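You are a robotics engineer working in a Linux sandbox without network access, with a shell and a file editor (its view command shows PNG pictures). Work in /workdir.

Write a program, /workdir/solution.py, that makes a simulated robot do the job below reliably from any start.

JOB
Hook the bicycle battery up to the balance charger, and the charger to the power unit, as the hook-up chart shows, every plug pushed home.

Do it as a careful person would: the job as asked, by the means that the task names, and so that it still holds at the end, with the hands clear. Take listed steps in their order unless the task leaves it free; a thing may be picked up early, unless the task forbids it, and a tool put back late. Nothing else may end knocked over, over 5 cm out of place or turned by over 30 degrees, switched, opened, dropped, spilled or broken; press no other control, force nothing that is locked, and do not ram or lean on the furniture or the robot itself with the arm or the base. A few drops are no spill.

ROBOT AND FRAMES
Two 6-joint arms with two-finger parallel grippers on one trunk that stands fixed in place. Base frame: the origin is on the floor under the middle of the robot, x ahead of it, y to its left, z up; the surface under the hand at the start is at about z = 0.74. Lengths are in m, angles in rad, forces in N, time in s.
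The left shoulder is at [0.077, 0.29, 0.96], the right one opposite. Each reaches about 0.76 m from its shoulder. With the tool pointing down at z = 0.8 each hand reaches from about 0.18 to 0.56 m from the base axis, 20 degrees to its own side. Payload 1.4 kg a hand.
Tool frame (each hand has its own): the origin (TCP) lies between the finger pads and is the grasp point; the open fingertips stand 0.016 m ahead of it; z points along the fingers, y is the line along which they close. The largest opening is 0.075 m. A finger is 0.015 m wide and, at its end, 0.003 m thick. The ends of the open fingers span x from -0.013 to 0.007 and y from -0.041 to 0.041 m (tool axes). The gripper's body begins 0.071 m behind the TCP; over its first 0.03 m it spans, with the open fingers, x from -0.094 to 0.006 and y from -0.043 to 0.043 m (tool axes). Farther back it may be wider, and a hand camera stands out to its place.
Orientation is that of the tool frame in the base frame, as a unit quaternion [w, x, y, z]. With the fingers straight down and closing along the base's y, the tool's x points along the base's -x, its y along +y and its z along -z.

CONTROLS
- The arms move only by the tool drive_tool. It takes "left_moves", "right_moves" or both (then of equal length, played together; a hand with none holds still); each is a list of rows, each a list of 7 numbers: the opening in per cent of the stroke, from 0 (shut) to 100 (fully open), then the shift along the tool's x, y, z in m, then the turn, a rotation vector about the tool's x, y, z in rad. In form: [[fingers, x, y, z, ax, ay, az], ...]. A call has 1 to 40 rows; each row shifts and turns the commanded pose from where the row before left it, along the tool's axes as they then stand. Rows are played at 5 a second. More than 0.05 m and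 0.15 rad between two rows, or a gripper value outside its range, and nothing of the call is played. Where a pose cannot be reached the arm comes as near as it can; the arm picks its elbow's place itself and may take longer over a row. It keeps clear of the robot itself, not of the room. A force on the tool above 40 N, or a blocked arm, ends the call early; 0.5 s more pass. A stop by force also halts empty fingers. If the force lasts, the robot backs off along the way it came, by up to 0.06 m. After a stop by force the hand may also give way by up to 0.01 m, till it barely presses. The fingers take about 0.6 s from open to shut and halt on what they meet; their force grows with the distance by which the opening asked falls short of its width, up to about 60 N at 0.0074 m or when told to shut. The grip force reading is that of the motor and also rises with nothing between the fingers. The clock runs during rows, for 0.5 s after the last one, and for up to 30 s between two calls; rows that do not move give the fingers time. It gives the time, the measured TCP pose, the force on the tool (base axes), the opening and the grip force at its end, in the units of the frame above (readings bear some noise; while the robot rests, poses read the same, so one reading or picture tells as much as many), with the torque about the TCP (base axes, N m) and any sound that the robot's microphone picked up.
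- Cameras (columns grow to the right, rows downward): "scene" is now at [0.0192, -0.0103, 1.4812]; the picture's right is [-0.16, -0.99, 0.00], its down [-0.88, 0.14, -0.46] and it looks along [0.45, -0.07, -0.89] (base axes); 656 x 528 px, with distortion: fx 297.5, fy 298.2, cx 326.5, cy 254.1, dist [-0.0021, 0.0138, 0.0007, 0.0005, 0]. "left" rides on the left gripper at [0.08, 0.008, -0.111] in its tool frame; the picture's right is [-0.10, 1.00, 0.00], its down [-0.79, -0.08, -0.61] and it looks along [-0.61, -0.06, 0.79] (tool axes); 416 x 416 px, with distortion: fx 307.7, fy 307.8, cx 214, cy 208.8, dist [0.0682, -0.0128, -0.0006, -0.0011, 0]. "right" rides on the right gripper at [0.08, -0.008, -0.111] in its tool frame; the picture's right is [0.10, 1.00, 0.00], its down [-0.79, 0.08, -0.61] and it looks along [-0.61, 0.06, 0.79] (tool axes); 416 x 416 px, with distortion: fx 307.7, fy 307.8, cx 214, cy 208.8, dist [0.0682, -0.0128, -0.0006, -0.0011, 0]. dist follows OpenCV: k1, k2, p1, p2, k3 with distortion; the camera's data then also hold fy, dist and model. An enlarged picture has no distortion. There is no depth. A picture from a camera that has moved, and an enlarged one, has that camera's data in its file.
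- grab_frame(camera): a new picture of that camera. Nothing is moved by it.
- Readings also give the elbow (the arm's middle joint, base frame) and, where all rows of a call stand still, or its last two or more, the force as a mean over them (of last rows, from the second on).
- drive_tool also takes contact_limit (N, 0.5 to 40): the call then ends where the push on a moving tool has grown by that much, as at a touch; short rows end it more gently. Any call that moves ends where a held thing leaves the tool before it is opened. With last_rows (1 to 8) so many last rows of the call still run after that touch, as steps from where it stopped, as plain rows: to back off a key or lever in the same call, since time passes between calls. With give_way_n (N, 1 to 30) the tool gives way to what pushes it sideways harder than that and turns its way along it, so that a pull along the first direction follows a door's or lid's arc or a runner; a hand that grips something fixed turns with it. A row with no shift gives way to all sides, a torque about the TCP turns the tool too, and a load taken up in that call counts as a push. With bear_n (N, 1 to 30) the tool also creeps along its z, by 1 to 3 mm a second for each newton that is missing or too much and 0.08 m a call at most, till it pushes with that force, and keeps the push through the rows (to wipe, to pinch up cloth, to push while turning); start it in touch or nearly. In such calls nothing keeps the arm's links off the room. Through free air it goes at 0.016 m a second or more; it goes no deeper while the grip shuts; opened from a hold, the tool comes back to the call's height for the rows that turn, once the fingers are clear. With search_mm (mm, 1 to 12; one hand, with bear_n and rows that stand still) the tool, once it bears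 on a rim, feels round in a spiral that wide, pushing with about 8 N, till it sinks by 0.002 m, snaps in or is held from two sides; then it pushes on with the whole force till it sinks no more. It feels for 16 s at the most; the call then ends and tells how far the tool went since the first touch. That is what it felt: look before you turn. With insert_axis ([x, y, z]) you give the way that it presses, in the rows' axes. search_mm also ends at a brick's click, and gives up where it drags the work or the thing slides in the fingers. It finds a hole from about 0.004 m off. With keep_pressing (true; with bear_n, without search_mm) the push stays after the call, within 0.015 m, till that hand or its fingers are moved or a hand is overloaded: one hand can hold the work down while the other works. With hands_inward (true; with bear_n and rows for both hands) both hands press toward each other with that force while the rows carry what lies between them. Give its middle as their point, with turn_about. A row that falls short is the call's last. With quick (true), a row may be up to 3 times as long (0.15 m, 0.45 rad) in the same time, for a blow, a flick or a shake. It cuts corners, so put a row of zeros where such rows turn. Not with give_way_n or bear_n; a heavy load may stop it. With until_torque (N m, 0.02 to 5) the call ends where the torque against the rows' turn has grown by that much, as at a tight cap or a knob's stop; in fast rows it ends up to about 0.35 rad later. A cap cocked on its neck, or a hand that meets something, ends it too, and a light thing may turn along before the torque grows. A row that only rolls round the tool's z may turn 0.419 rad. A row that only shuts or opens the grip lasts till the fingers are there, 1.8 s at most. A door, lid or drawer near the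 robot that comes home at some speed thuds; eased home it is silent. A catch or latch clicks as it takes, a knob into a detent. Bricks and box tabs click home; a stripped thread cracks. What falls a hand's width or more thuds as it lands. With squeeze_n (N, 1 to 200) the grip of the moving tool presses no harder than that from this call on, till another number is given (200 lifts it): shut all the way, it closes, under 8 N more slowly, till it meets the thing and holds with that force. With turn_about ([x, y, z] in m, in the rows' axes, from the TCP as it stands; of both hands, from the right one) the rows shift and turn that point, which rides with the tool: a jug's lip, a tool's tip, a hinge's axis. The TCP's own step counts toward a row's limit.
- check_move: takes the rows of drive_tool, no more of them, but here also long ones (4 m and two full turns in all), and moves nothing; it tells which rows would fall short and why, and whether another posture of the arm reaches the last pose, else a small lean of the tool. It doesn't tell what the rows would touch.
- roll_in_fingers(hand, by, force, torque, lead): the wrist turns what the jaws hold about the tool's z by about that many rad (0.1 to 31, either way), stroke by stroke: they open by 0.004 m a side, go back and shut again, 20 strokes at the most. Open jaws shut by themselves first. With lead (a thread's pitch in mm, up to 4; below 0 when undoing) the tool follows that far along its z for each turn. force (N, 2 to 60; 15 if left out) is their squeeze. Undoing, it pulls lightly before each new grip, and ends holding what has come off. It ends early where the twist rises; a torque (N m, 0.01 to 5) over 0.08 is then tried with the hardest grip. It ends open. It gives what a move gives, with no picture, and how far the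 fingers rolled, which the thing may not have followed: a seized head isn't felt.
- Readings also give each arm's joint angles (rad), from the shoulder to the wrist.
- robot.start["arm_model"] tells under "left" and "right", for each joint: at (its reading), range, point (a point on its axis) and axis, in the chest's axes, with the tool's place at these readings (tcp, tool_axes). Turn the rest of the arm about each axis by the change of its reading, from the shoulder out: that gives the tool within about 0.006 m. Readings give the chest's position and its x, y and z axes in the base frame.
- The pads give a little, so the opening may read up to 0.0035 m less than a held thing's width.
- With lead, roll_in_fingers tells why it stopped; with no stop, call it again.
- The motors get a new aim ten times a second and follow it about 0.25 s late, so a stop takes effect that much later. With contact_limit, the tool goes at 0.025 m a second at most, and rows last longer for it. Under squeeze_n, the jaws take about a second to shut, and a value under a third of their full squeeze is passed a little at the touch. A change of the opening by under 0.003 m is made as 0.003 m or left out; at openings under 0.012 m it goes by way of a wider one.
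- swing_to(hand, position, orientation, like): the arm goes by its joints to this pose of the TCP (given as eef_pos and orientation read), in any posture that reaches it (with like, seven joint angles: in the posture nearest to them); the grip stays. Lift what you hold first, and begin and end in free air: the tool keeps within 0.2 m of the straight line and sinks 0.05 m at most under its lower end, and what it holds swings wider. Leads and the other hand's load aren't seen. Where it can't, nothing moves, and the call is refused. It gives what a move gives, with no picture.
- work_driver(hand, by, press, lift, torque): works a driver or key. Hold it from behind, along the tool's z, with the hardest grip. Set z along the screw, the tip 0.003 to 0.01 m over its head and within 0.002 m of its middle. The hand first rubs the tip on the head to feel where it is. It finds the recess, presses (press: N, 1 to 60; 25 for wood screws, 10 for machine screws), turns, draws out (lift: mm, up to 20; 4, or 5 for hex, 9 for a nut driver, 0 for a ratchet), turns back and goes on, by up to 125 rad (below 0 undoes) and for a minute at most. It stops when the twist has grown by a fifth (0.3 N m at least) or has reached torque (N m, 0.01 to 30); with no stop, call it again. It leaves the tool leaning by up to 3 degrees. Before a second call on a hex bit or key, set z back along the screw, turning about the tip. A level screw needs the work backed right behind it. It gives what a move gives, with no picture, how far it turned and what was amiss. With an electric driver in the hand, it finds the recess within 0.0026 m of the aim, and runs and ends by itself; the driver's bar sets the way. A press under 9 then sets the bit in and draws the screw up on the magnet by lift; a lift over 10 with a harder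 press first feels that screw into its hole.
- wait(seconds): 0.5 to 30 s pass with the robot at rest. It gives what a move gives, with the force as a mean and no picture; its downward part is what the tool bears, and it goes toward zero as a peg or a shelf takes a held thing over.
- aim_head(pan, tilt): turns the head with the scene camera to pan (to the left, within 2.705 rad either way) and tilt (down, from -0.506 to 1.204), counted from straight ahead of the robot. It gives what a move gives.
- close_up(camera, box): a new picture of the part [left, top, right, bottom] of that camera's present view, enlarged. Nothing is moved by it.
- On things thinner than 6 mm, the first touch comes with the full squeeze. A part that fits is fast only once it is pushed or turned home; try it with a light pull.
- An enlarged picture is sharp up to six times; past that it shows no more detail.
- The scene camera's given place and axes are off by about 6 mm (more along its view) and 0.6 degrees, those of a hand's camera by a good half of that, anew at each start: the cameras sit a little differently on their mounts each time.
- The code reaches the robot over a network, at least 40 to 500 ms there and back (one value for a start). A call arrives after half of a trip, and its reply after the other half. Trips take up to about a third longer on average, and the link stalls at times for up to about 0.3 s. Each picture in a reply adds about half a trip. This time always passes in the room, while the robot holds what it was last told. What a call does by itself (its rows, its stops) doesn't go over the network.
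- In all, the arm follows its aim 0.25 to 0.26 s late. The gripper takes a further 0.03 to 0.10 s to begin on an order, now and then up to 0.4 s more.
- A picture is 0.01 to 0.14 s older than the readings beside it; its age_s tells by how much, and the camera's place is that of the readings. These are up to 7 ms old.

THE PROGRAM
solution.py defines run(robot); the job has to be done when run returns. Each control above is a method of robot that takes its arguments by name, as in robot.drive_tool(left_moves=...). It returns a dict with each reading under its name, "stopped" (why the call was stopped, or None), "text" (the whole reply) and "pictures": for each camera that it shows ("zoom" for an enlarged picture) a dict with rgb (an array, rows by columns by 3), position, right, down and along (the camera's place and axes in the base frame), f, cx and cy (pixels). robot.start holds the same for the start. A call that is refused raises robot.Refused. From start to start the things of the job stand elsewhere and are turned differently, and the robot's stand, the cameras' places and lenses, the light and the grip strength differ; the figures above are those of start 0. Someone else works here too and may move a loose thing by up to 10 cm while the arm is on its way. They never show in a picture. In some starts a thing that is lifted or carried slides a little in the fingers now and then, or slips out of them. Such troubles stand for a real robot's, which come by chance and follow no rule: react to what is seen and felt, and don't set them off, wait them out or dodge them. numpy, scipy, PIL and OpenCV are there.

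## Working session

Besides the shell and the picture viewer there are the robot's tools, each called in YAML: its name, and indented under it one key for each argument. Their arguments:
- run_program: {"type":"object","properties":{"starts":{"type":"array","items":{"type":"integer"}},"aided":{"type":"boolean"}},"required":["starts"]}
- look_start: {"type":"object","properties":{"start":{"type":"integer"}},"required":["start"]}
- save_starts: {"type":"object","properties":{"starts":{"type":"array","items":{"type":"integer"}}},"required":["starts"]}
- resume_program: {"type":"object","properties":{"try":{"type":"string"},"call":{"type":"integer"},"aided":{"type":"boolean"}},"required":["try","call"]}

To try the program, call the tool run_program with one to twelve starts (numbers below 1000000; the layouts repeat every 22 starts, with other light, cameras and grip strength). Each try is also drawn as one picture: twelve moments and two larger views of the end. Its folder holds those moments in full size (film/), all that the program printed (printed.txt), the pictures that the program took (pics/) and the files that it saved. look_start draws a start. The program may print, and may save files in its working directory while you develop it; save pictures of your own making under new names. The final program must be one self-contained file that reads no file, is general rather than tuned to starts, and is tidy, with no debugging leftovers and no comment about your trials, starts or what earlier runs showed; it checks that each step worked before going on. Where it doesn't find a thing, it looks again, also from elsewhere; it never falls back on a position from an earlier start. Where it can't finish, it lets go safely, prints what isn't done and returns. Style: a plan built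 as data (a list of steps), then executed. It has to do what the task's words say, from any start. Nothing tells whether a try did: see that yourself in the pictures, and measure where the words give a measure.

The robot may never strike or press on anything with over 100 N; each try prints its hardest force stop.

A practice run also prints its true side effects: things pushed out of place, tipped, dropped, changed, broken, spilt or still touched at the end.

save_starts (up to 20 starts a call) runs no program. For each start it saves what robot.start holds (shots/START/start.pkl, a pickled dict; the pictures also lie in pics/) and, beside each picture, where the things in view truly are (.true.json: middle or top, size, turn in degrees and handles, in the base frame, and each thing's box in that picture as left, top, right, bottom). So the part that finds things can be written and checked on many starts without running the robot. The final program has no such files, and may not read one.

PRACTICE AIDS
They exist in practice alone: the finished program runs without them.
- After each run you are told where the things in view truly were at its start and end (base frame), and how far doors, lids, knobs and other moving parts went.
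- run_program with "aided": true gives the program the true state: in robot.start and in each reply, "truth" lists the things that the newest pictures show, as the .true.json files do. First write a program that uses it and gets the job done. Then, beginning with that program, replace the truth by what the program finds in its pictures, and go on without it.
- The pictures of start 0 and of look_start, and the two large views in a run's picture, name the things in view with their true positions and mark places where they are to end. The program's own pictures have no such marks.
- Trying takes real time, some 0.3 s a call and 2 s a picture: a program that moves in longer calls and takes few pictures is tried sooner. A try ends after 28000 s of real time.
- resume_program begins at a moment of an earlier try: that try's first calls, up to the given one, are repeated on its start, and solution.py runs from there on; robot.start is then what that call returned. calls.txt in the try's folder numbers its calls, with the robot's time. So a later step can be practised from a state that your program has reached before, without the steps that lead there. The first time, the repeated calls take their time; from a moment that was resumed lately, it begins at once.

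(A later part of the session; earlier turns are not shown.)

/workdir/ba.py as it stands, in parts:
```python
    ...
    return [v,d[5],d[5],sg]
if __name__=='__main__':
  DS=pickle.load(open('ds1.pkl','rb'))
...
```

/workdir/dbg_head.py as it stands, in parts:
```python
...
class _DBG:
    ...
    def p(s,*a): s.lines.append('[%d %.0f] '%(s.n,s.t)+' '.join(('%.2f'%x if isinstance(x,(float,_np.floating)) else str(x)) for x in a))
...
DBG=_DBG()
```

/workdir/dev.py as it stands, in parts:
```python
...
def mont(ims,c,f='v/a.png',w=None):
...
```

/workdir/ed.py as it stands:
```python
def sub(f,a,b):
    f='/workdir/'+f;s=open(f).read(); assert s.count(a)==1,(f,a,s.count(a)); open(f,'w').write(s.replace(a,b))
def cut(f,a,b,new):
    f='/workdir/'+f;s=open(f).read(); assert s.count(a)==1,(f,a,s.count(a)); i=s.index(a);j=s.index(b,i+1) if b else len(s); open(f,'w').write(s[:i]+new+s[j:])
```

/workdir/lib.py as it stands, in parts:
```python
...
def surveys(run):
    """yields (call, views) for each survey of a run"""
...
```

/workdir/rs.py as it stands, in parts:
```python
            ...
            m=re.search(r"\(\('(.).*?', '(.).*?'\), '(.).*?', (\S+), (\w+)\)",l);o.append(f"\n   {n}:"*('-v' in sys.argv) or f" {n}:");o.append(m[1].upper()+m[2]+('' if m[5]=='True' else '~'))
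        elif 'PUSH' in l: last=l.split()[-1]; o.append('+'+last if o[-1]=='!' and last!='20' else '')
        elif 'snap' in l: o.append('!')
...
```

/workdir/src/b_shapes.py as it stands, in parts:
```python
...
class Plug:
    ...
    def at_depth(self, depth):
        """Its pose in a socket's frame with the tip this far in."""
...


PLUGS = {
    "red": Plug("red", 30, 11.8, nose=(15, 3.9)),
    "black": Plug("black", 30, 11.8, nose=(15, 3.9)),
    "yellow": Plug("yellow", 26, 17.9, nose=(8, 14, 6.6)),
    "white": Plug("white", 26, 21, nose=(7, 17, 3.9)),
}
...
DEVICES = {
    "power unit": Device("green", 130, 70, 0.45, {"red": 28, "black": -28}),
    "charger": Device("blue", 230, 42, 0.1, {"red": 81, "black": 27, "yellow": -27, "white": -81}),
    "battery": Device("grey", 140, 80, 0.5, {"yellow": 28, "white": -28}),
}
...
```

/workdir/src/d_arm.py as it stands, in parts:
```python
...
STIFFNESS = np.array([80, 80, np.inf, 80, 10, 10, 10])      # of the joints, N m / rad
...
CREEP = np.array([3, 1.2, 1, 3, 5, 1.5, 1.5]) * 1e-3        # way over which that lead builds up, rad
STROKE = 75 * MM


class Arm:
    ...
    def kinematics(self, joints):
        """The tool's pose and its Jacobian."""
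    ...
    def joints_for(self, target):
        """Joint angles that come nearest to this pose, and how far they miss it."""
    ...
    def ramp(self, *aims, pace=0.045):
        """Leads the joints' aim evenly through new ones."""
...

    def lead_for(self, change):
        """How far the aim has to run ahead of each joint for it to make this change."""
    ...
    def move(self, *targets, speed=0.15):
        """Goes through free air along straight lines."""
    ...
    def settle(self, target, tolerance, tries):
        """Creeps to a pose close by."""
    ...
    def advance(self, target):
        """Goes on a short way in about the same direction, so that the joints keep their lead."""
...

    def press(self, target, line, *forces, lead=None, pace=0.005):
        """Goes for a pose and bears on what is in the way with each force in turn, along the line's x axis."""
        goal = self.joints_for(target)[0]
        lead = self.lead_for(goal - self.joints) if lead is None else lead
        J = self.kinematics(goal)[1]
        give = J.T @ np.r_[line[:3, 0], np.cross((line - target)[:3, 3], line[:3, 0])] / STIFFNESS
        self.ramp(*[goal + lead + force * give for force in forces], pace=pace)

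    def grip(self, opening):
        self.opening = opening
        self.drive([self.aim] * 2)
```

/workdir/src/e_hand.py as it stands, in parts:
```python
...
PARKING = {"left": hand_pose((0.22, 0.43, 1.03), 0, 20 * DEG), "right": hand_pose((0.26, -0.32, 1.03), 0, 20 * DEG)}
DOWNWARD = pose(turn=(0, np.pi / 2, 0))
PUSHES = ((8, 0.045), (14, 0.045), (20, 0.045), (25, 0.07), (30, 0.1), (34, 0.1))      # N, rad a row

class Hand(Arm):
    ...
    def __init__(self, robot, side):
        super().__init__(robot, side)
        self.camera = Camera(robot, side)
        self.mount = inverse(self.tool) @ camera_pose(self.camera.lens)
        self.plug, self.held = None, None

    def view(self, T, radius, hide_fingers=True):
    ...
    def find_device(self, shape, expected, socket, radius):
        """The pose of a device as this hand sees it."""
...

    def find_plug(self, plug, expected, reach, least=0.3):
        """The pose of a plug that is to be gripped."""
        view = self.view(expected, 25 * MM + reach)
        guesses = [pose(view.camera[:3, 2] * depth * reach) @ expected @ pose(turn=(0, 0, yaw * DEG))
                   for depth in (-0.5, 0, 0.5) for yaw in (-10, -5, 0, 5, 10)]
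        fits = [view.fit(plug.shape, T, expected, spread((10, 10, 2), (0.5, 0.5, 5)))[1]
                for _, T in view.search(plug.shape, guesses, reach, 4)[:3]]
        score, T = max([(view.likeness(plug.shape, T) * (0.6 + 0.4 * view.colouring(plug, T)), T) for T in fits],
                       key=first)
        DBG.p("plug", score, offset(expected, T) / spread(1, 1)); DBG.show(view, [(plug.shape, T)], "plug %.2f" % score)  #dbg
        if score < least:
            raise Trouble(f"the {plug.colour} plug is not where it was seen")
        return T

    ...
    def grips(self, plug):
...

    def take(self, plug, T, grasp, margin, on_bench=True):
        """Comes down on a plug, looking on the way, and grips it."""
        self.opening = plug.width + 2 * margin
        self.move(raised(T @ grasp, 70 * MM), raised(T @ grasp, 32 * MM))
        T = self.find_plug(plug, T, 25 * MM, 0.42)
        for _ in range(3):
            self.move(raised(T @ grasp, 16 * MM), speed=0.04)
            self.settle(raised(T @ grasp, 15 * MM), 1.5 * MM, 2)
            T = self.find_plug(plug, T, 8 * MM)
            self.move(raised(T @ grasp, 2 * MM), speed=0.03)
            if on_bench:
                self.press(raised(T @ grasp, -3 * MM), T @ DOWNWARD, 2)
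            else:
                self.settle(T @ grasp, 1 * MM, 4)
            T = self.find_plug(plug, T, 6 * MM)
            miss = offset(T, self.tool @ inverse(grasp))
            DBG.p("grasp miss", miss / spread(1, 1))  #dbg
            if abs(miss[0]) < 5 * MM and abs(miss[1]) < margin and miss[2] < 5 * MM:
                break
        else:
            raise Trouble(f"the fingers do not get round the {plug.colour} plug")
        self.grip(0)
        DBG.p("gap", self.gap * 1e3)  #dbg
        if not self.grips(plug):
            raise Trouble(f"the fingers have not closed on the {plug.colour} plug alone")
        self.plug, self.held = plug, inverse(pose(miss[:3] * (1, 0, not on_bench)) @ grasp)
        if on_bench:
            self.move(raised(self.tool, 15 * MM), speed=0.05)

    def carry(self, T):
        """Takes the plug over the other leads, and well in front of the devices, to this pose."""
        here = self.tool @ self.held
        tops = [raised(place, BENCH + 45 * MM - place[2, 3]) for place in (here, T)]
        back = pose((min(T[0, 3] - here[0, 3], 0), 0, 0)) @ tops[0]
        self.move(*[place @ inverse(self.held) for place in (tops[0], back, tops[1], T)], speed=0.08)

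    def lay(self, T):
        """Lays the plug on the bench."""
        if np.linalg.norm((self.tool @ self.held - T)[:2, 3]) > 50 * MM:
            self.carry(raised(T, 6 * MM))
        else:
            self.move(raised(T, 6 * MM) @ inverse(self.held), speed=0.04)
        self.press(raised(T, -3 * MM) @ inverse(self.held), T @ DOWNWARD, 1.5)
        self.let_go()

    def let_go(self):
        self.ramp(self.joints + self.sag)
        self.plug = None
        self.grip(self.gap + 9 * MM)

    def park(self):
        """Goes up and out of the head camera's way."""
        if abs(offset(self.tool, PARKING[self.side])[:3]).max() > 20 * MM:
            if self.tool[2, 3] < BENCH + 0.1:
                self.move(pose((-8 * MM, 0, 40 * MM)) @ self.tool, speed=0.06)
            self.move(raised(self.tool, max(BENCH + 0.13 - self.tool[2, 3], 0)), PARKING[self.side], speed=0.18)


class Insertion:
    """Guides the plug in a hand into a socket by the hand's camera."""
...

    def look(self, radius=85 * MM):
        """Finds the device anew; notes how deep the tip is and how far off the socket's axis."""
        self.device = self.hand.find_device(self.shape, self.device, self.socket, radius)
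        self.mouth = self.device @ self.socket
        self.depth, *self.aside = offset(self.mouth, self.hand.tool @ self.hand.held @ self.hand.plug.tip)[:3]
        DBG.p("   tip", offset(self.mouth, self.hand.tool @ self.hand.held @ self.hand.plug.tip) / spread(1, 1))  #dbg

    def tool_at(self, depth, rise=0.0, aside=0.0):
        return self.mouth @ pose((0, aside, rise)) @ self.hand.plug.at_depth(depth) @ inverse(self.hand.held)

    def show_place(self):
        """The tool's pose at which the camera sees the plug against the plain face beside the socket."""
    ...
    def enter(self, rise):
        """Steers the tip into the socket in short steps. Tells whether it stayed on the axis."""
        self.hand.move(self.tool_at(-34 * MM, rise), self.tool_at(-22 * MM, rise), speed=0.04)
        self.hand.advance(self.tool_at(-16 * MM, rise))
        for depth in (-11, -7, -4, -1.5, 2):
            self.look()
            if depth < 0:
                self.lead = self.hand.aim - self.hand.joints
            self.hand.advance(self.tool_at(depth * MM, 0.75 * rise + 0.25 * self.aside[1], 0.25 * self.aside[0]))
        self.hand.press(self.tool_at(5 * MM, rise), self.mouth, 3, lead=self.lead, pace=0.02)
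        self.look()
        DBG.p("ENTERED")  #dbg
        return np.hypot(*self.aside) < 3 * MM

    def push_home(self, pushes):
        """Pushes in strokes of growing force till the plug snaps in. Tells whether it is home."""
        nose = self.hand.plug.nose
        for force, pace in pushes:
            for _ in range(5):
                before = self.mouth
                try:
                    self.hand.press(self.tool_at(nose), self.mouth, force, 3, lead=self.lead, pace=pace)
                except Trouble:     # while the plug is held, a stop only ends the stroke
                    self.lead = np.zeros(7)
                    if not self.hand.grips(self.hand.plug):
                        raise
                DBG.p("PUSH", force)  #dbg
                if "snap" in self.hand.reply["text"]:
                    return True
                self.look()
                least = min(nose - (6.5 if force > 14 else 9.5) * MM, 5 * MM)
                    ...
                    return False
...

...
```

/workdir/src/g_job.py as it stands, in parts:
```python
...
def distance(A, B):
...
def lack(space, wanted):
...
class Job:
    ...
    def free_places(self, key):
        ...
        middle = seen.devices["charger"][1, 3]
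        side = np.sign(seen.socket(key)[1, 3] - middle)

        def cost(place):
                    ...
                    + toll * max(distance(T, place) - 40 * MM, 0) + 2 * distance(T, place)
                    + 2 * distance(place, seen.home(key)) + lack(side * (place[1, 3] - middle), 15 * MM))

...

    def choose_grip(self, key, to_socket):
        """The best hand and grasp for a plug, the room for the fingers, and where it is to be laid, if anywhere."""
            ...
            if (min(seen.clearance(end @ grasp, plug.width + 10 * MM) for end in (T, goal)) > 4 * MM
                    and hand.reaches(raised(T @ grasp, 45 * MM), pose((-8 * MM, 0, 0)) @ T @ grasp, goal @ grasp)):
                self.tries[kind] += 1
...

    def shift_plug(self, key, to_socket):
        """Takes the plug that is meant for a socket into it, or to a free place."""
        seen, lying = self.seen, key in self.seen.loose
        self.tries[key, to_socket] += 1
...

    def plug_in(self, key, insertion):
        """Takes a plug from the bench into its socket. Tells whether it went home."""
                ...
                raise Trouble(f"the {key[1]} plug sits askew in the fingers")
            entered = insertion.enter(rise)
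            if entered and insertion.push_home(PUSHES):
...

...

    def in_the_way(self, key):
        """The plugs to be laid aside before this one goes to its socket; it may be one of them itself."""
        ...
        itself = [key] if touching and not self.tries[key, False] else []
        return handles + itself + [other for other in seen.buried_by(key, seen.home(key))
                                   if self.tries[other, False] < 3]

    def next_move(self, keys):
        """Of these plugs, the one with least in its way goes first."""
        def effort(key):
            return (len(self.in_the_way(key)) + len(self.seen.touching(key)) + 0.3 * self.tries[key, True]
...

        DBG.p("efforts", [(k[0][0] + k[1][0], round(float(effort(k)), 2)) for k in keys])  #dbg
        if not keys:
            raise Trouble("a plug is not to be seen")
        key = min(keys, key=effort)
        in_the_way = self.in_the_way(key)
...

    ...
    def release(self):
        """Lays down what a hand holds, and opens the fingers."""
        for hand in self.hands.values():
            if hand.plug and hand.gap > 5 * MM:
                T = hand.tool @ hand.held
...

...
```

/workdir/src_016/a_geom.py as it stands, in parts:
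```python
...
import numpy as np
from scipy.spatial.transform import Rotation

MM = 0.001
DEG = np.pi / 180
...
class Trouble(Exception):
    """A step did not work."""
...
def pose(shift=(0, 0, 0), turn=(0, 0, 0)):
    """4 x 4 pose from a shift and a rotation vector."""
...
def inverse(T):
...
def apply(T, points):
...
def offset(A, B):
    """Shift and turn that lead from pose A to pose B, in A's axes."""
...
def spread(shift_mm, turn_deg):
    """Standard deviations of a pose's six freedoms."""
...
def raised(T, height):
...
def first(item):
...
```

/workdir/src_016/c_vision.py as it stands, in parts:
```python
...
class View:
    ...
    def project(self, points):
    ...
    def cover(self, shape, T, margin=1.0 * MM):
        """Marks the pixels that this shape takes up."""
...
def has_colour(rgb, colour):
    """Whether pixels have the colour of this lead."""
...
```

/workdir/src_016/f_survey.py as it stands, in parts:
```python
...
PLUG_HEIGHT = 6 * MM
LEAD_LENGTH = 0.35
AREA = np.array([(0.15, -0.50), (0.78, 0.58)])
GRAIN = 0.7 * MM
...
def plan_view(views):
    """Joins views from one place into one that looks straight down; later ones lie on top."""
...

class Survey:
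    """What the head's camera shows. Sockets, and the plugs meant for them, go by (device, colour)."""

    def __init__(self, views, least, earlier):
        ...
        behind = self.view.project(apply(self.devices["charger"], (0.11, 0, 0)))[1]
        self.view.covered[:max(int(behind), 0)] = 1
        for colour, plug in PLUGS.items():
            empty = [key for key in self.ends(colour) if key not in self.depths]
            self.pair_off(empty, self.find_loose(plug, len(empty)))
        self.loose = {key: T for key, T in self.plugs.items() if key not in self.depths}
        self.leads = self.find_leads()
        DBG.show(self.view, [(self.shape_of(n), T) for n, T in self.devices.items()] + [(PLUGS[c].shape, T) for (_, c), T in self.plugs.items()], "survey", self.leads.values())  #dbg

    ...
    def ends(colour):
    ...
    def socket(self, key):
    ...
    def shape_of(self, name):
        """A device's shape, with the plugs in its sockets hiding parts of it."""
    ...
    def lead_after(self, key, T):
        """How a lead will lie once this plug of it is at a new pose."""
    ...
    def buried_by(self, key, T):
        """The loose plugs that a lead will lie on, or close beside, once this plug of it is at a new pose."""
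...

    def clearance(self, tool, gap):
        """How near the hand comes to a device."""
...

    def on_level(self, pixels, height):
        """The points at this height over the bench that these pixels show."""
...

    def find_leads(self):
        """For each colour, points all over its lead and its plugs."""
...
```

resume_program:
  try: "020_start32"
  call: 341

```text
start 32: the program ran to its end; ended at 465 s after 2 calls; force stops 0; side effects: bc red lead a is still touched; picture: runs/023_start32/film.png
truly, at the start (base frame, m): red lead middle [0.255, 0.256, 0.743]; red plug middle [0.374, 0.238, 0.746], turned -122.0 degrees; red plug middle [0.324, 0.158, 0.746], turned -122.0 degrees; black lead middle [0.24, 0.056, 0.743]; black plug middle [0.346, 0.111, 0.746], turned -86.0 degrees; black plug middle [0.353, 0.017, 0.746], turned -86.0 degrees; yellow lead middle [0.264, -0.107, 0.747]; yellow plug middle [0.358, -0.044, 0.746], turned -95.0 degrees; yellow plug middle [0.349, -0.138, 0.746], turned -95.0 degrees; white lead middle [0.231, -0.222, 0.743]; white plug middle [0.295, -0.124, 0.746], turned -56.0 degrees; white plug middle [0.347, -0.202, 0.746], turned -56.0 degrees; grey bicycle battery middle [0.496, -0.238, 0.78], turned -91.0 degrees; blue balance charger middle [0.505, -0.03, 0.761], turned -90.0 degrees; green power unit middle [0.498, 0.223, 0.775], turned -92.0 degrees; teal cell middle [0.265, 0.423, 0.755], turned -90.0 degrees
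truly, at the end (base frame, m): red lead middle [0.295, 0.256, 0.747]; red plug middle [0.447, 0.256, 0.761], turned -94.0 degrees; red plug middle [0.324, 0.158, 0.746], turned -118.0 degrees; black lead middle [0.298, 0.029, 0.746]; black plug middle [0.347, 0.111, 0.746], turned -84.0 degrees; black plug middle [0.449, -0.003, 0.761], turned -90.0 degrees; yellow lead middle [0.362, -0.16, 0.756]; yellow plug middle [0.447, -0.057, 0.761], turned -90.0 degrees; yellow plug middle [0.447, -0.212, 0.761], turned -90.0 degrees; white lead middle [0.343, -0.191, 0.75]; white plug middle [0.446, -0.111, 0.761], turned -90.0 degrees; white plug middle [0.446, -0.267, 0.761], turned -91.0 degrees; green power unit middle [0.502, 0.224, 0.775], turned -94.0 degrees; grey pack lid middle [0.495, 0.47, 0.767], turned -90.0 degrees; black cell cover middle [0.38, 0.48, 0.749], turned -90.0 degrees; teal cell middle [0.265, 0.423, 0.755], turned -90.0 degrees
457.6 0.5238672893877047 [-3.01  1.23 -0.29  0.12  0.51 -0.13] False
464.9 0.5344293509952667 [ 0.88 -0.67 -0.15  0.04 -0.59  0.01] True
```

```bash
cd /workdir && cp -r src src_020 && python3 - <<'E'
from ed import *
# ---- imports
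sub('src/a_geom.py','from scipy.spatial.transform import Rotation\n','from scipy import ndimage, sparse\nfrom scipy.sparse.csgraph import dijkstra\nfrom scipy.spatial.transform import Rotation\n')
# ---- arm
cut('src/d_arm.py','    def press(self, target, line','    def grip(self','''    def bearing(self, target, line, force, lead=None):
        """The aim with which the tool bears on something at this pose, along the line's x axis."""
        goal = self.joints_for(target)[0]
        lead = self.lead_for(goal - self.joints) if lead is None else lead
        J = self.kinematics(goal)[1]
        give = J.T @ np.r_[line[:3, 0], np.cross((line - target)[:3, 3], line[:3, 0])] / STIFFNESS
        return goal + lead + give * min(force, MOST_GIVE / abs(give).max())

    def press(self, target, line, force, lead=None, pace=0.005):
        self.ramp(self.bearing(target, line, force, lead), pace=pace)

''')
sub('src/d_arm.py','STROKE = 75 * MM\n','MOST_GIVE = 0.5                                             # of a joint under load, rad\nSTROKE = 75 * MM\n')
# ---- hand
sub('src/e_hand.py','PUSHES = ((8, 0.045), (14, 0.045), (20, 0.045), (25, 0.07), (30, 0.1), (34, 0.1))      # N, rad a row',
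 'PUSHES = ((8, 0), (14, 0), (20, 0), (20, 2), (22, 3), (22, 3), (22, 4))     # force in N, rocking in degrees')
sub('src/e_hand.py','self.plug, self.held = None, None','self.plug, self.held, self.lodged = None, None, False')
cut('src/e_hand.py','    def take(self, plug, T, grasp','    def carry(self','''    def close_on(self, plug, held):
        self.grip(0)
        DBG.p("gap", self.gap * 1e3)  #dbg
        if not self.grips(plug):
            raise Trouble(f"the fingers have not closed on the {plug.colour} plug alone")
        self.plug, self.held = plug, held

    def take(self, plug, T, grasp, margin):
        """Comes down on a plug that lies on the bench, looking on the way, and lifts it."""
        self.opening = plug.width + 2 * margin
        self.move(raised(T @ grasp, 70 * MM), raised(T @ grasp, 32 * MM))
        T = self.find_plug(plug, T, 25 * MM)
        for leeway in (5 * MM, 7 * MM, 10 * MM):
            self.move(raised(T @ grasp, 16 * MM), speed=0.04)
            self.settle(raised(T @ grasp, 15 * MM), 1.5 * MM, 2)
            T = self.find_plug(plug, T, 8 * MM)
            self.move(raised(T @ grasp, 2 * MM), speed=0.03)
            self.press(raised(T @ grasp, -3 * MM), T @ DOWNWARD, 2)
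            T = self.find_plug(plug, T, 6 * MM)
            miss = offset(T, self.tool @ inverse(grasp))
            DBG.p("grasp miss", miss / spread(1, 1))  #dbg
            if abs(miss[0]) < leeway and abs(miss[1]) < margin and miss[2] < 5 * MM:
                break
        else:
            raise Trouble(f"the fingers do not get round the {plug.colour} plug")
        self.close_on(plug, inverse(pose((miss[0], 0, 0)) @ grasp))
        self.move(raised(self.tool, 15 * MM), speed=0.05)

''')
cut('src/e_hand.py','    def lay(self, T)','        else:','''    def lay(self, T, over=False):
        """Lays the plug on the bench; on a short way it stays low, unless it has to go over a lead."""
        if over or np.linalg.norm((self.tool @ self.held - T)[:2, 3]) > 50 * MM:
            self.carry(raised(T, 6 * MM))
''')
sub('src/e_hand.py','        self.plug = None\n','        self.plug, self.lodged = None, False\n')
sub('src/e_hand.py','                self.move(pose((-8 * MM, 0, 40 * MM)) @ self.tool, speed=0.06)',
'''                back = np.clip(self.tool[0, 3] - NEAR_TRUNK, 0, 8 * MM)
                self.move(pose((-back, 0, 40 * MM)) @ self.tool, speed=0.06)''')
sub('src/e_hand.py','DOWNWARD = ','NEAR_TRUNK = 0.36\nDOWNWARD = ')
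sub('src/e_hand.py','def find_plug(self, plug, expected, reach, least=0.3):','def find_plug(self, plug, expected, reach):')
sub('src/e_hand.py','        if score < least:','        if score < 0.3:')
cut('src/e_hand.py','    def look(self, radius=85 * MM):','    def tool_at','''    def look(self, radius=85 * MM):
        """Finds the device anew; notes how deep a held plug's tip is and how far off the socket's axis."""
        hand = self.hand
        self.device = hand.find_device(self.shape, self.device, self.socket, radius)
        self.mouth = self.device @ self.socket
        if hand.plug:
            self.depth, *self.aside = offset(self.mouth, hand.tool @ hand.held @ hand.plug.tip)[:3]
            hand.lodged = self.depth > 2 * MM
            DBG.p("   tip", offset(self.mouth, hand.tool @ hand.held @ hand.plug.tip) / spread(1, 1))  #dbg

''')
cut('src/e_hand.py','            self.look()\n            if depth < 0:','            self.hand.advance(self.tool_at(depth * MM','''            self.look()
            if depth > -11 and np.hypot(*self.aside) > 6 * MM:
                raise Trouble(f"something is in the way of the {self.hand.plug.colour} plug")
            if depth < 0:
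                self.lead = self.hand.aim - self.hand.joints
''')
cut('src/e_hand.py','    def push_home(self, pushes):',None,'''    def take_hold(self, plug, depth, grasp):
        """Grips a plug that sits so deep in the socket."""
        hand, grasp_in_socket = self.hand, plug.at_depth(depth) @ grasp
        hand.opening = plug.width + 12 * MM
        hand.move(*[pose((-15 * MM, 0, height * MM)) @ self.mouth @ grasp_in_socket for height in (70, 35)])
        for height in (16, 4, 0):
            self.look(130 * MM)
            hand.move(raised(self.mouth @ grasp_in_socket, height * MM), speed=0.03)
            hand.settle(raised(self.mouth @ grasp_in_socket, height * MM), 1 * MM, 2)
        hand.close_on(plug, inverse(grasp))
        self.look()
        hand.held = inverse(hand.tool) @ self.mouth @ plug.at_depth(depth)

    def stroke(self, force, rocking):
        """Pushes once, rocking the plug about its tip while it bears the whole force."""
        hand, home = self.hand, self.tool_at(self.hand.plug.nose)
        tip = hand.held @ hand.plug.tip
        rocked = [home @ tip @ pose(turn=rocking * DEG * np.array([0, np.sin(angle), np.cos(angle)])) @ inverse(tip)
                  for angle in np.arange(6) * np.pi / 3]
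        aims = [hand.bearing(T, self.mouth, force, self.lead) for T in ([home, *rocked, home] if rocking else [home])]
        try:
            hand.ramp(*aims, hand.bearing(home, self.mouth, 3, self.lead))
        except Trouble:     # while the plug is held, a stop only ends the stroke
            self.lead = np.zeros(7)
            if not hand.grips(hand.plug):
                raise
        DBG.p("PUSH", force, rocking)  #dbg

    def push_home(self, pushes):
        """Pushes in strokes of growing force till the plug snaps in. Tells whether it is home."""
        nose = self.hand.plug.nose
        for force, rocking in pushes:
            for _ in range(5):
                before = self.mouth
                self.stroke(force, rocking)
                if "snap" in self.hand.reply["text"]:
                    self.hand.lodged = True
                    return True
                self.look()
                least = min(nose - (6.5 if rocking else 9.5) * MM, 5 * MM)
                if np.hypot(*self.aside) > 3 * MM or self.depth < least:
                    return False
                device_slid = np.linalg.norm(offset(before, self.mouth) / spread(10, 5)) > 1
                if not device_slid:
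                    break
        return self.depth > nose - 2 * MM

    def back_off(self):
        """Draws the tip back, unless it is too deep in for that. Tells whether it came free."""
        if self.depth > 6 * MM:
            return False
        self.hand.press(self.tool_at(self.depth), self.mouth, 0, pace=0.02)
        self.hand.move(self.tool_at(-10 * MM), speed=0.04)
        self.look()
        if self.depth > 0:
            return False
        self.hand.move(self.tool_at(-30 * MM, 5 * MM), speed=0.04)
        return True
''')
# ---- survey
sub('src/f_survey.py','''class Survey:
''','''def cheapest_way(cost, start, end):
    """The cells (column, row) along the cheapest way across a map."""
    cells, cost = np.arange(cost.size).reshape(cost.shape), cost.ravel()
    width = cells.shape[1]
    steps = {1: 1, width: 1, width - 1: np.sqrt(2), width + 1: np.sqrt(2)}
    graph = sparse.diags([(cost[step:] + cost[:-step]) * length for step, length in steps.items()], list(steps))
    previous = dijkstra(graph, directed=False, indices=cells[end[1], end[0]], return_predecessors=True)[1]
    way = [cells[start[1], start[0]]]
    while previous[way[-1]] >= 0:
        way.append(previous[way[-1]])
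    return np.column_stack(np.divmod(way, width)[::-1])


def crossings(line, other):
    """The points of a line at which, seen from above, it crosses another."""
    def parted(a, b):
        steps, ways = np.diff(a, axis=0)[:, None], b - a[:-1, None]
        return np.diff(steps[..., 0] * ways[..., 1] > steps[..., 1] * ways[..., 0], axis=1)

    return line[np.nonzero(parted(line, other) & parted(other, line).T)[0]]


class Survey:
''')
sub('src/f_survey.py','''        self.view.covered[:max(int(behind), 0)] = 1
''','''        self.view.covered[:max(int(behind), 0)] = 1
        self.marks = self.mark_leads()
''')
sub('src/f_survey.py','''        self.leads = self.find_leads()
''','''        self.leads = {colour: self.find_lead(colour) for colour in PLUGS}
        self.courses = {colour: self.trace(colour) for colour in PLUGS if set(self.ends(colour)) <= set(self.plugs)}
        self.tops = {pair: self.find_tops(*pair) for pair in itertools.permutations(self.courses, 2)}
        DBG.p("tops", {a[0] + b[0]: "".join(c[0] for c in t) for (a, b), t in self.tops.items() if t and list(PLUGS).index(a) > list(PLUGS).index(b)}, [k for k in self.loose if self.is_twisted(k)])  #dbg
''')
sub('src/f_survey.py','"survey", self.leads.values())  #dbg','"survey", [c[::4] for c in self.courses.values()])  #dbg')
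sub('src/f_survey.py','''    def clearance(self, tool, gap):''','''    @classmethod
    def end_towards(cls, colour, other):
        """The end of a lead that is on the side of another lead."""
        sockets = DEVICES["charger"].sockets
        return cls.ends(colour)[int(sockets[other][1, 3] < sockets[colour][1, 3])]

    def meetings(self, key):
        """For each other lead: its colour, how often it has to cross this plug's lead in the end,
        how often it does now, and how often it still does when this plug is lifted."""
        for (colour, other), tops in self.tops.items():
            if colour == key[1]:
                nearest = tops[:1] if key == self.ends(colour)[0] else tops[-1:]
                same_devices = self.ends(colour)[0][0] == self.ends(other)[0][0]
                yield other, int(same_devices), len(tops), len(tops) - (nearest == [colour])

    def is_twisted(self, key):
        """Whether lifting this plug over another lead would undo a needless crossing."""
        return any(now > max(needed, lifted) and key == self.end_towards(key[1], other)
                   for other, needed, now, lifted in self.meetings(key))

    def twisted_by(self, key, T):
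        """The colours of the leads that a lead will cross needlessly once this plug of it is at a new pose."""
        lead = self.lead_after(key, T)
        return [other for other, needed, _, lifted in self.meetings(key)
                if lifted >= needed and (len(crossings(lead, self.courses[other])) - lifted) % 2]

    def clearance(self, tool, gap):''')
cut('src/f_survey.py','    def find_leads(self):',None,'''    def cells(self, points):
        """Where points lie in the maps of the leads' colours."""
        return (self.view.project(points) / 2).round().astype(int).clip(0, np.array(self.marks["red"].shape[::-1]) - 1)

    def mark_leads(self):
        """For each lead a map, half as fine as the view, of where the bench has its colour."""
        rgb = self.view.rgb[::2, ::2]
        light = rgb.mean(2) / (cv2.medianBlur(rgb.mean(2).clip(0, 255).astype(np.uint8), 23) + 1.0)
        plain = rgb.max(2) < 1.4 * rgb.min(2) + 5
        marks = {"red": has_colour(rgb, "red"), "black": plain & (light < 0.55),
                 "yellow": has_colour(rgb, "yellow"), "white": plain & (light > 1.22)}
        return {colour: mark & (self.view.covered[::2, ::2] == 0) for colour, mark in marks.items()}

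    def find_lead(self, colour):
        """Points all over a lead and its plugs."""
        mark = self.marks[colour] & (self.view.covered[::2, ::2] == 0)
        blobs = cv2.connectedComponents(cv2.dilate(np.uint8(mark), np.ones((2, 2))))[1] * mark
        pixels = 2 * np.argwhere((blobs > 0) & (np.bincount(blobs.ravel())[blobs] > 36))[::2, ::-1]
        return np.vstack([self.on_level(pixels, LEAD_HEIGHT)] + [
            apply(T, PLUGS[colour].core * 1.4) for key, T in self.plugs.items() if key[1] == colour])

    def trace(self, colour):
        """Points along a lead, from the front of one plug to that of the other, also where it is hidden."""
        cost = np.where(self.marks[colour], 1.0, np.where(np.any(list(self.marks.values()), axis=0), 6.0, 25.0))
        axis = np.linspace((15 * MM, 0, 0), (-18 * MM, 0, 0), 24)
        start, end = [self.cells(apply(self.plugs[key], axis)) for key in self.ends(colour)]
        cells = np.vstack([start, cheapest_way(cv2.GaussianBlur(cost, (0, 0), 0.6), start[-1], end[-1]), end[::-1]])
        return self.on_level(ndimage.gaussian_filter1d(2.0 * cells, 2, axis=0, mode="nearest"), LEAD_HEIGHT)

    def find_tops(self, colour, other):
        """Which lead is on top where one crosses the other, along the first; like ones in a row cancel."""
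        tops = []
        for u, v in self.cells(crossings(self.courses[colour], self.courses[other])):
            top = max(sorted((colour, other)), key=lambda lead: self.marks[lead][v - 1:v + 2, u - 1:u + 2].sum())
            tops = tops[:-1] if tops[-1:] == [top] else tops + [top]
        return tops
''')
sub('src/f_survey.py','LEAD_LENGTH = 0.35\n','LEAD_HEIGHT = 9 * MM\nLEAD_LENGTH = 0.35\n')
# ---- job
sub('src/g_job.py','''        side = np.sign(seen.socket(key)[1, 3] - middle)
''','''        side, may_stray = np.sign(seen.socket(key)[1, 3] - middle), seen.is_twisted(key)
''')
sub('src/g_job.py','''                    + 2 * distance(place, seen.home(key)) + lack(side * (place[1, 3] - middle), 15 * MM))''',
'''                    + 2 * distance(place, seen.home(key)) + 6 * len(seen.twisted_by(key, place))
                    + (0.1 if may_stray else 1) * lack(side * (place[1, 3] - middle), 15 * MM))''')
cut('src/g_job.py','        seen, lying = self.seen, key in self.seen.loose','    def plug_in','''        seen, plug = self.seen, PLUGS[key[1]]
        self.tries[key, to_socket] += 1
        hand, grasp, space, place = self.choose_grip(key, to_socket)
        insertion = Insertion(hand, seen.shape_of(key[0]), seen.devices[key[0]], DEVICES[key[0]].sockets[key[1]])
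        if key in seen.loose:
            self.pushed_home.discard(key)
            hand.take(plug, seen.plugs[key], grasp, np.clip(space - 5 * MM, 3 * MM, 6 * MM))
            if place is not None:
                hand.lay(place, seen.is_twisted(key))
                return
            home = self.plug_in(key, insertion)
        else:
            insertion.take_hold(plug, min(seen.depths[key], plug.nose), grasp)
            home = insertion.push_home(PUSHES[:4] if key in self.pushed_home else PUSHES)
        if home:
            self.pushed_home.add(key)
        hand.let_go()

''')
cut('src/g_job.py','            entered = insertion.enter(rise)','    def in_the_way','''            if insertion.enter(rise) and insertion.push_home(PUSHES):
                return True
            DBG.p("MISSED")  #dbg
            if not insertion.back_off():
                return False
        raise Trouble(f"the {key[1]} plug does not go in")

''')
cut('src/g_job.py','        return handles + itself + [other','    def next_move','''        crossed = [seen.end_towards(colour, key[1]) for colour in seen.twisted_by(key, seen.home(key))]
        return handles + itself + [other for other in crossed + seen.buried_by(key, seen.home(key))
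                                   if other in seen.loose and self.tries[other, False] < 3]

''')
sub('src/g_job.py','''        """Of these plugs, the one with least in its way goes first."""
''','''        """A plug, and whether it goes to its socket. Twists are undone first; then, of these plugs,
        the one with least in its way has its turn."""
''')
sub('src/g_job.py','''        if not keys:
            raise Trouble("a plug is not to be seen")
''','''        for key in filter(self.seen.is_twisted, self.seen.loose):
            if self.tries[key, True] + self.tries[key, False] < 4:
                return key, key in keys and not self.in_the_way(key)
        if not keys:
            raise Trouble("a plug is not to be seen")
''')
sub('rs.py',"last=l.split()[-1]; o.append('+'+last if o[-1]=='!' and last!='20' else '')","last=''.join(l.split()[-2:]); o.append('+'+last if o[-1]=='!' and last!='200' else '')")
E
cat t2.py | head -30; python3 -c "import scipy;print(scipy.__version__)"; grep -h "] plug " runs/020_start43/notes.txt | tail -5 | cut -c1-100
```

```text
"""python3 t2.py run[:call,call] ...  offline survey"""
import lib
from lib import *
import time
exec(open('dbg_head.py').read());lib.DBG=DBG;ims=[]
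for arg in sys.argv[1:]:
    run,_,calls=arg.partition(':');S=None
    for n,views in surveys(run):
        if calls and str(n) not in calls.split(','): continue
        DBG.lines=[];DBG.log=[];t0=time.time()
        try: S=Survey(views,.62,None)
        except Trouble as t: print(run,n,t,DBG.lines[-12:]);continue
        print(run,n,'%.1fs'%(time.time()-t0),' '.join((l.split()[2][0].upper()+l.split()[3][0]+l.split()[4]) for l in DBG.lines if 'socket' in l or 'loose' in l))
        for l in DBG.lines:
            if 0: print('    ',l[6:])
        im=cv2.imdecode(DBG.log[-1][3],1)[:,:,::-1].copy()
        for c in PLUGS:
            if 0 and all(k in S.plugs for k in S.ends(c)): cv2.polylines(im,[S.view.project(bow(*[S.plugs[k] for k in S.ends(c)])).astype(np.int32)],False,(0,255,0),1)
        ims.append(im[250:,250:1450])
mont(ims[:15],3,w=640)
1.16.1
[618 956] plug 0.28 [-3.33  5.95  0.81  0.07 -0.04 -3.44]
[627 974] plug 0.28 [ 7.99  5.96 -0.89  0.08  0.04 -5.39]
[636 992] plug 0.24 [-1.36  8.16 -2.12  0.14  0.13 -3.54]
[645 1011] plug 0.29 [ 8.26  6.66 -1.08  0.11  0.01 -4.28]
[654 1029] plug 0.29 [ 1.72  7.32 -3.02  0.06  0.34 -2.73]
```

```bash
cd /workdir && python3 - <<'E'
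from ed import *
sub('src/g_job.py','''            if hand.plug and hand.gap > 5 * MM:''','''            hand.sag = np.zeros(7)
            if hand.plug and hand.gap > 5 * MM and not hand.lodged:''')
sub('src/g_job.py','"""Lays down what a hand holds, and opens the fingers."""','"""Opens the fingers; a plug that is not in a socket is laid down first."""')
sub('src/g_job.py','pose((-8 * MM, 0, 0)) @ T @ grasp','pose((-16 * MM, 0, -5 * MM)) @ T @ grasp')
E
cat > t4.py <<'E'
"""python3 t4.py run[:call,call] ...  offline survey with crossings; caches to /tmp/sv"""
import lib,os
from lib import *
import time
os.makedirs('/tmp/sv',exist_ok=True);ims=[]
def get(run,n,views,S):
    f=f'/tmp/sv/{run}_{n}.pkl'
    if os.path.exists(f):
        d=pickle.load(open(f,'rb'));S=Survey.__new__(Survey);S.view=plan_view(views);S.devices,S.depths,S.plugs=d
        for name,T in S.devices.items(): S.view.cover(S.shape_of(name),T)
        S.view.covered[:max(int(S.view.project(apply(S.devices["charger"],(0.11,0,0)))[1]),0)]=1
        S.marks=S.mark_leads();S.loose={k:T for k,T in S.plugs.items() if k not in S.depths}
        for k,T in S.loose.items(): S.view.cover(PLUGS[k[1]].shape,T,2*MM)
        S.leads={c:S.find_lead(c) for c in PLUGS}
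        S.courses={c:S.trace(c) for c in PLUGS if set(S.ends(c))<=set(S.plugs)}
        S.tops={p:S.find_tops(*p) for p in itertools.permutations(S.courses,2)}
        return S
    S=Survey(views,.55,S);pickle.dump((S.devices,S.depths,S.plugs),open(f,'wb'));return S
def tops(S): return ','.join(a[0]+b[0]+':'+''.join(c[0] for c in t) for (a,b),t in S.tops.items() if t and list(PLUGS).index(a)>list(PLUGS).index(b))+''.join('*'+k[0][0].upper()+k[1][0] for k in S.loose if S.is_twisted(k))+('?' if len(S.courses)<4 else '')
def draw(S,txt):
    im=np.clip(S.view.rgb*1.2,0,255).astype(np.uint8)
    for c in S.courses.values(): cv2.polylines(im,[S.view.project(c).round().astype(np.int32)],False,(0,255,0),1)
    u,v=S.view.project(S.devices['charger'][:3,3]).astype(int);im=im[v-20:v+430,max(u-520,0):u+480].copy();cv2.putText(im,txt,(5,440),0,1.1,(0,255,255),2);return im
if __name__=='__main__':
  for arg in sys.argv[1:]:
    run,_,calls=arg.partition(':');run=run.replace('_','_start');S=None;o=[]
    for i,(n,views) in enumerate(surveys(run)):
        if calls=='f' and i: break
        if calls and calls!='f' and str(n) not in calls.split(','): continue
        try: S=get(run,n,views,S)
        except Trouble as t: print(run,n,t);continue
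        o.append(f'{n}[{tops(S)}]');ims.append(draw(S,f'{run[9:]} {n} {tops(S)}'))
    print(run,*o,flush=True)
  mont(ims[:24],3,w=660)
E
time python3 t4.py $(for i in $(seq 0 10); do echo 007_$i:f; done) $(for i in $(seq 11 21); do echo 018_$i:f; done)
```

```text
007_start0 0[]
007_start1 0[]
007_start2 0[yb:by*Cb]
007_start3 0[]
007_start4 0[yb:b*Cb]
007_start5 0[br:r]
007_start6 0[br:b,wy:y]
007_start7 0[yb:y*Cy]
007_start8 0[]
007_start9 0[]
007_start10 0[wy:y]
018_start11 9[]
018_start12 9[yb:by*Cb]
018_start13 9[yb:y*Cy]
018_start14 9[yb:y*Cy]
018_start15 9[yb:y*Cy]
018_start16 9[wy:wy*Cw]
018_start17 9[yb:y*Cy]
018_start18 9[]
018_start19 9[]
018_start20 9[]
018_start21 9[wy:wy*Cw]
real	1m53.900s
user	1m55.047s
sys	0m0.614s
```

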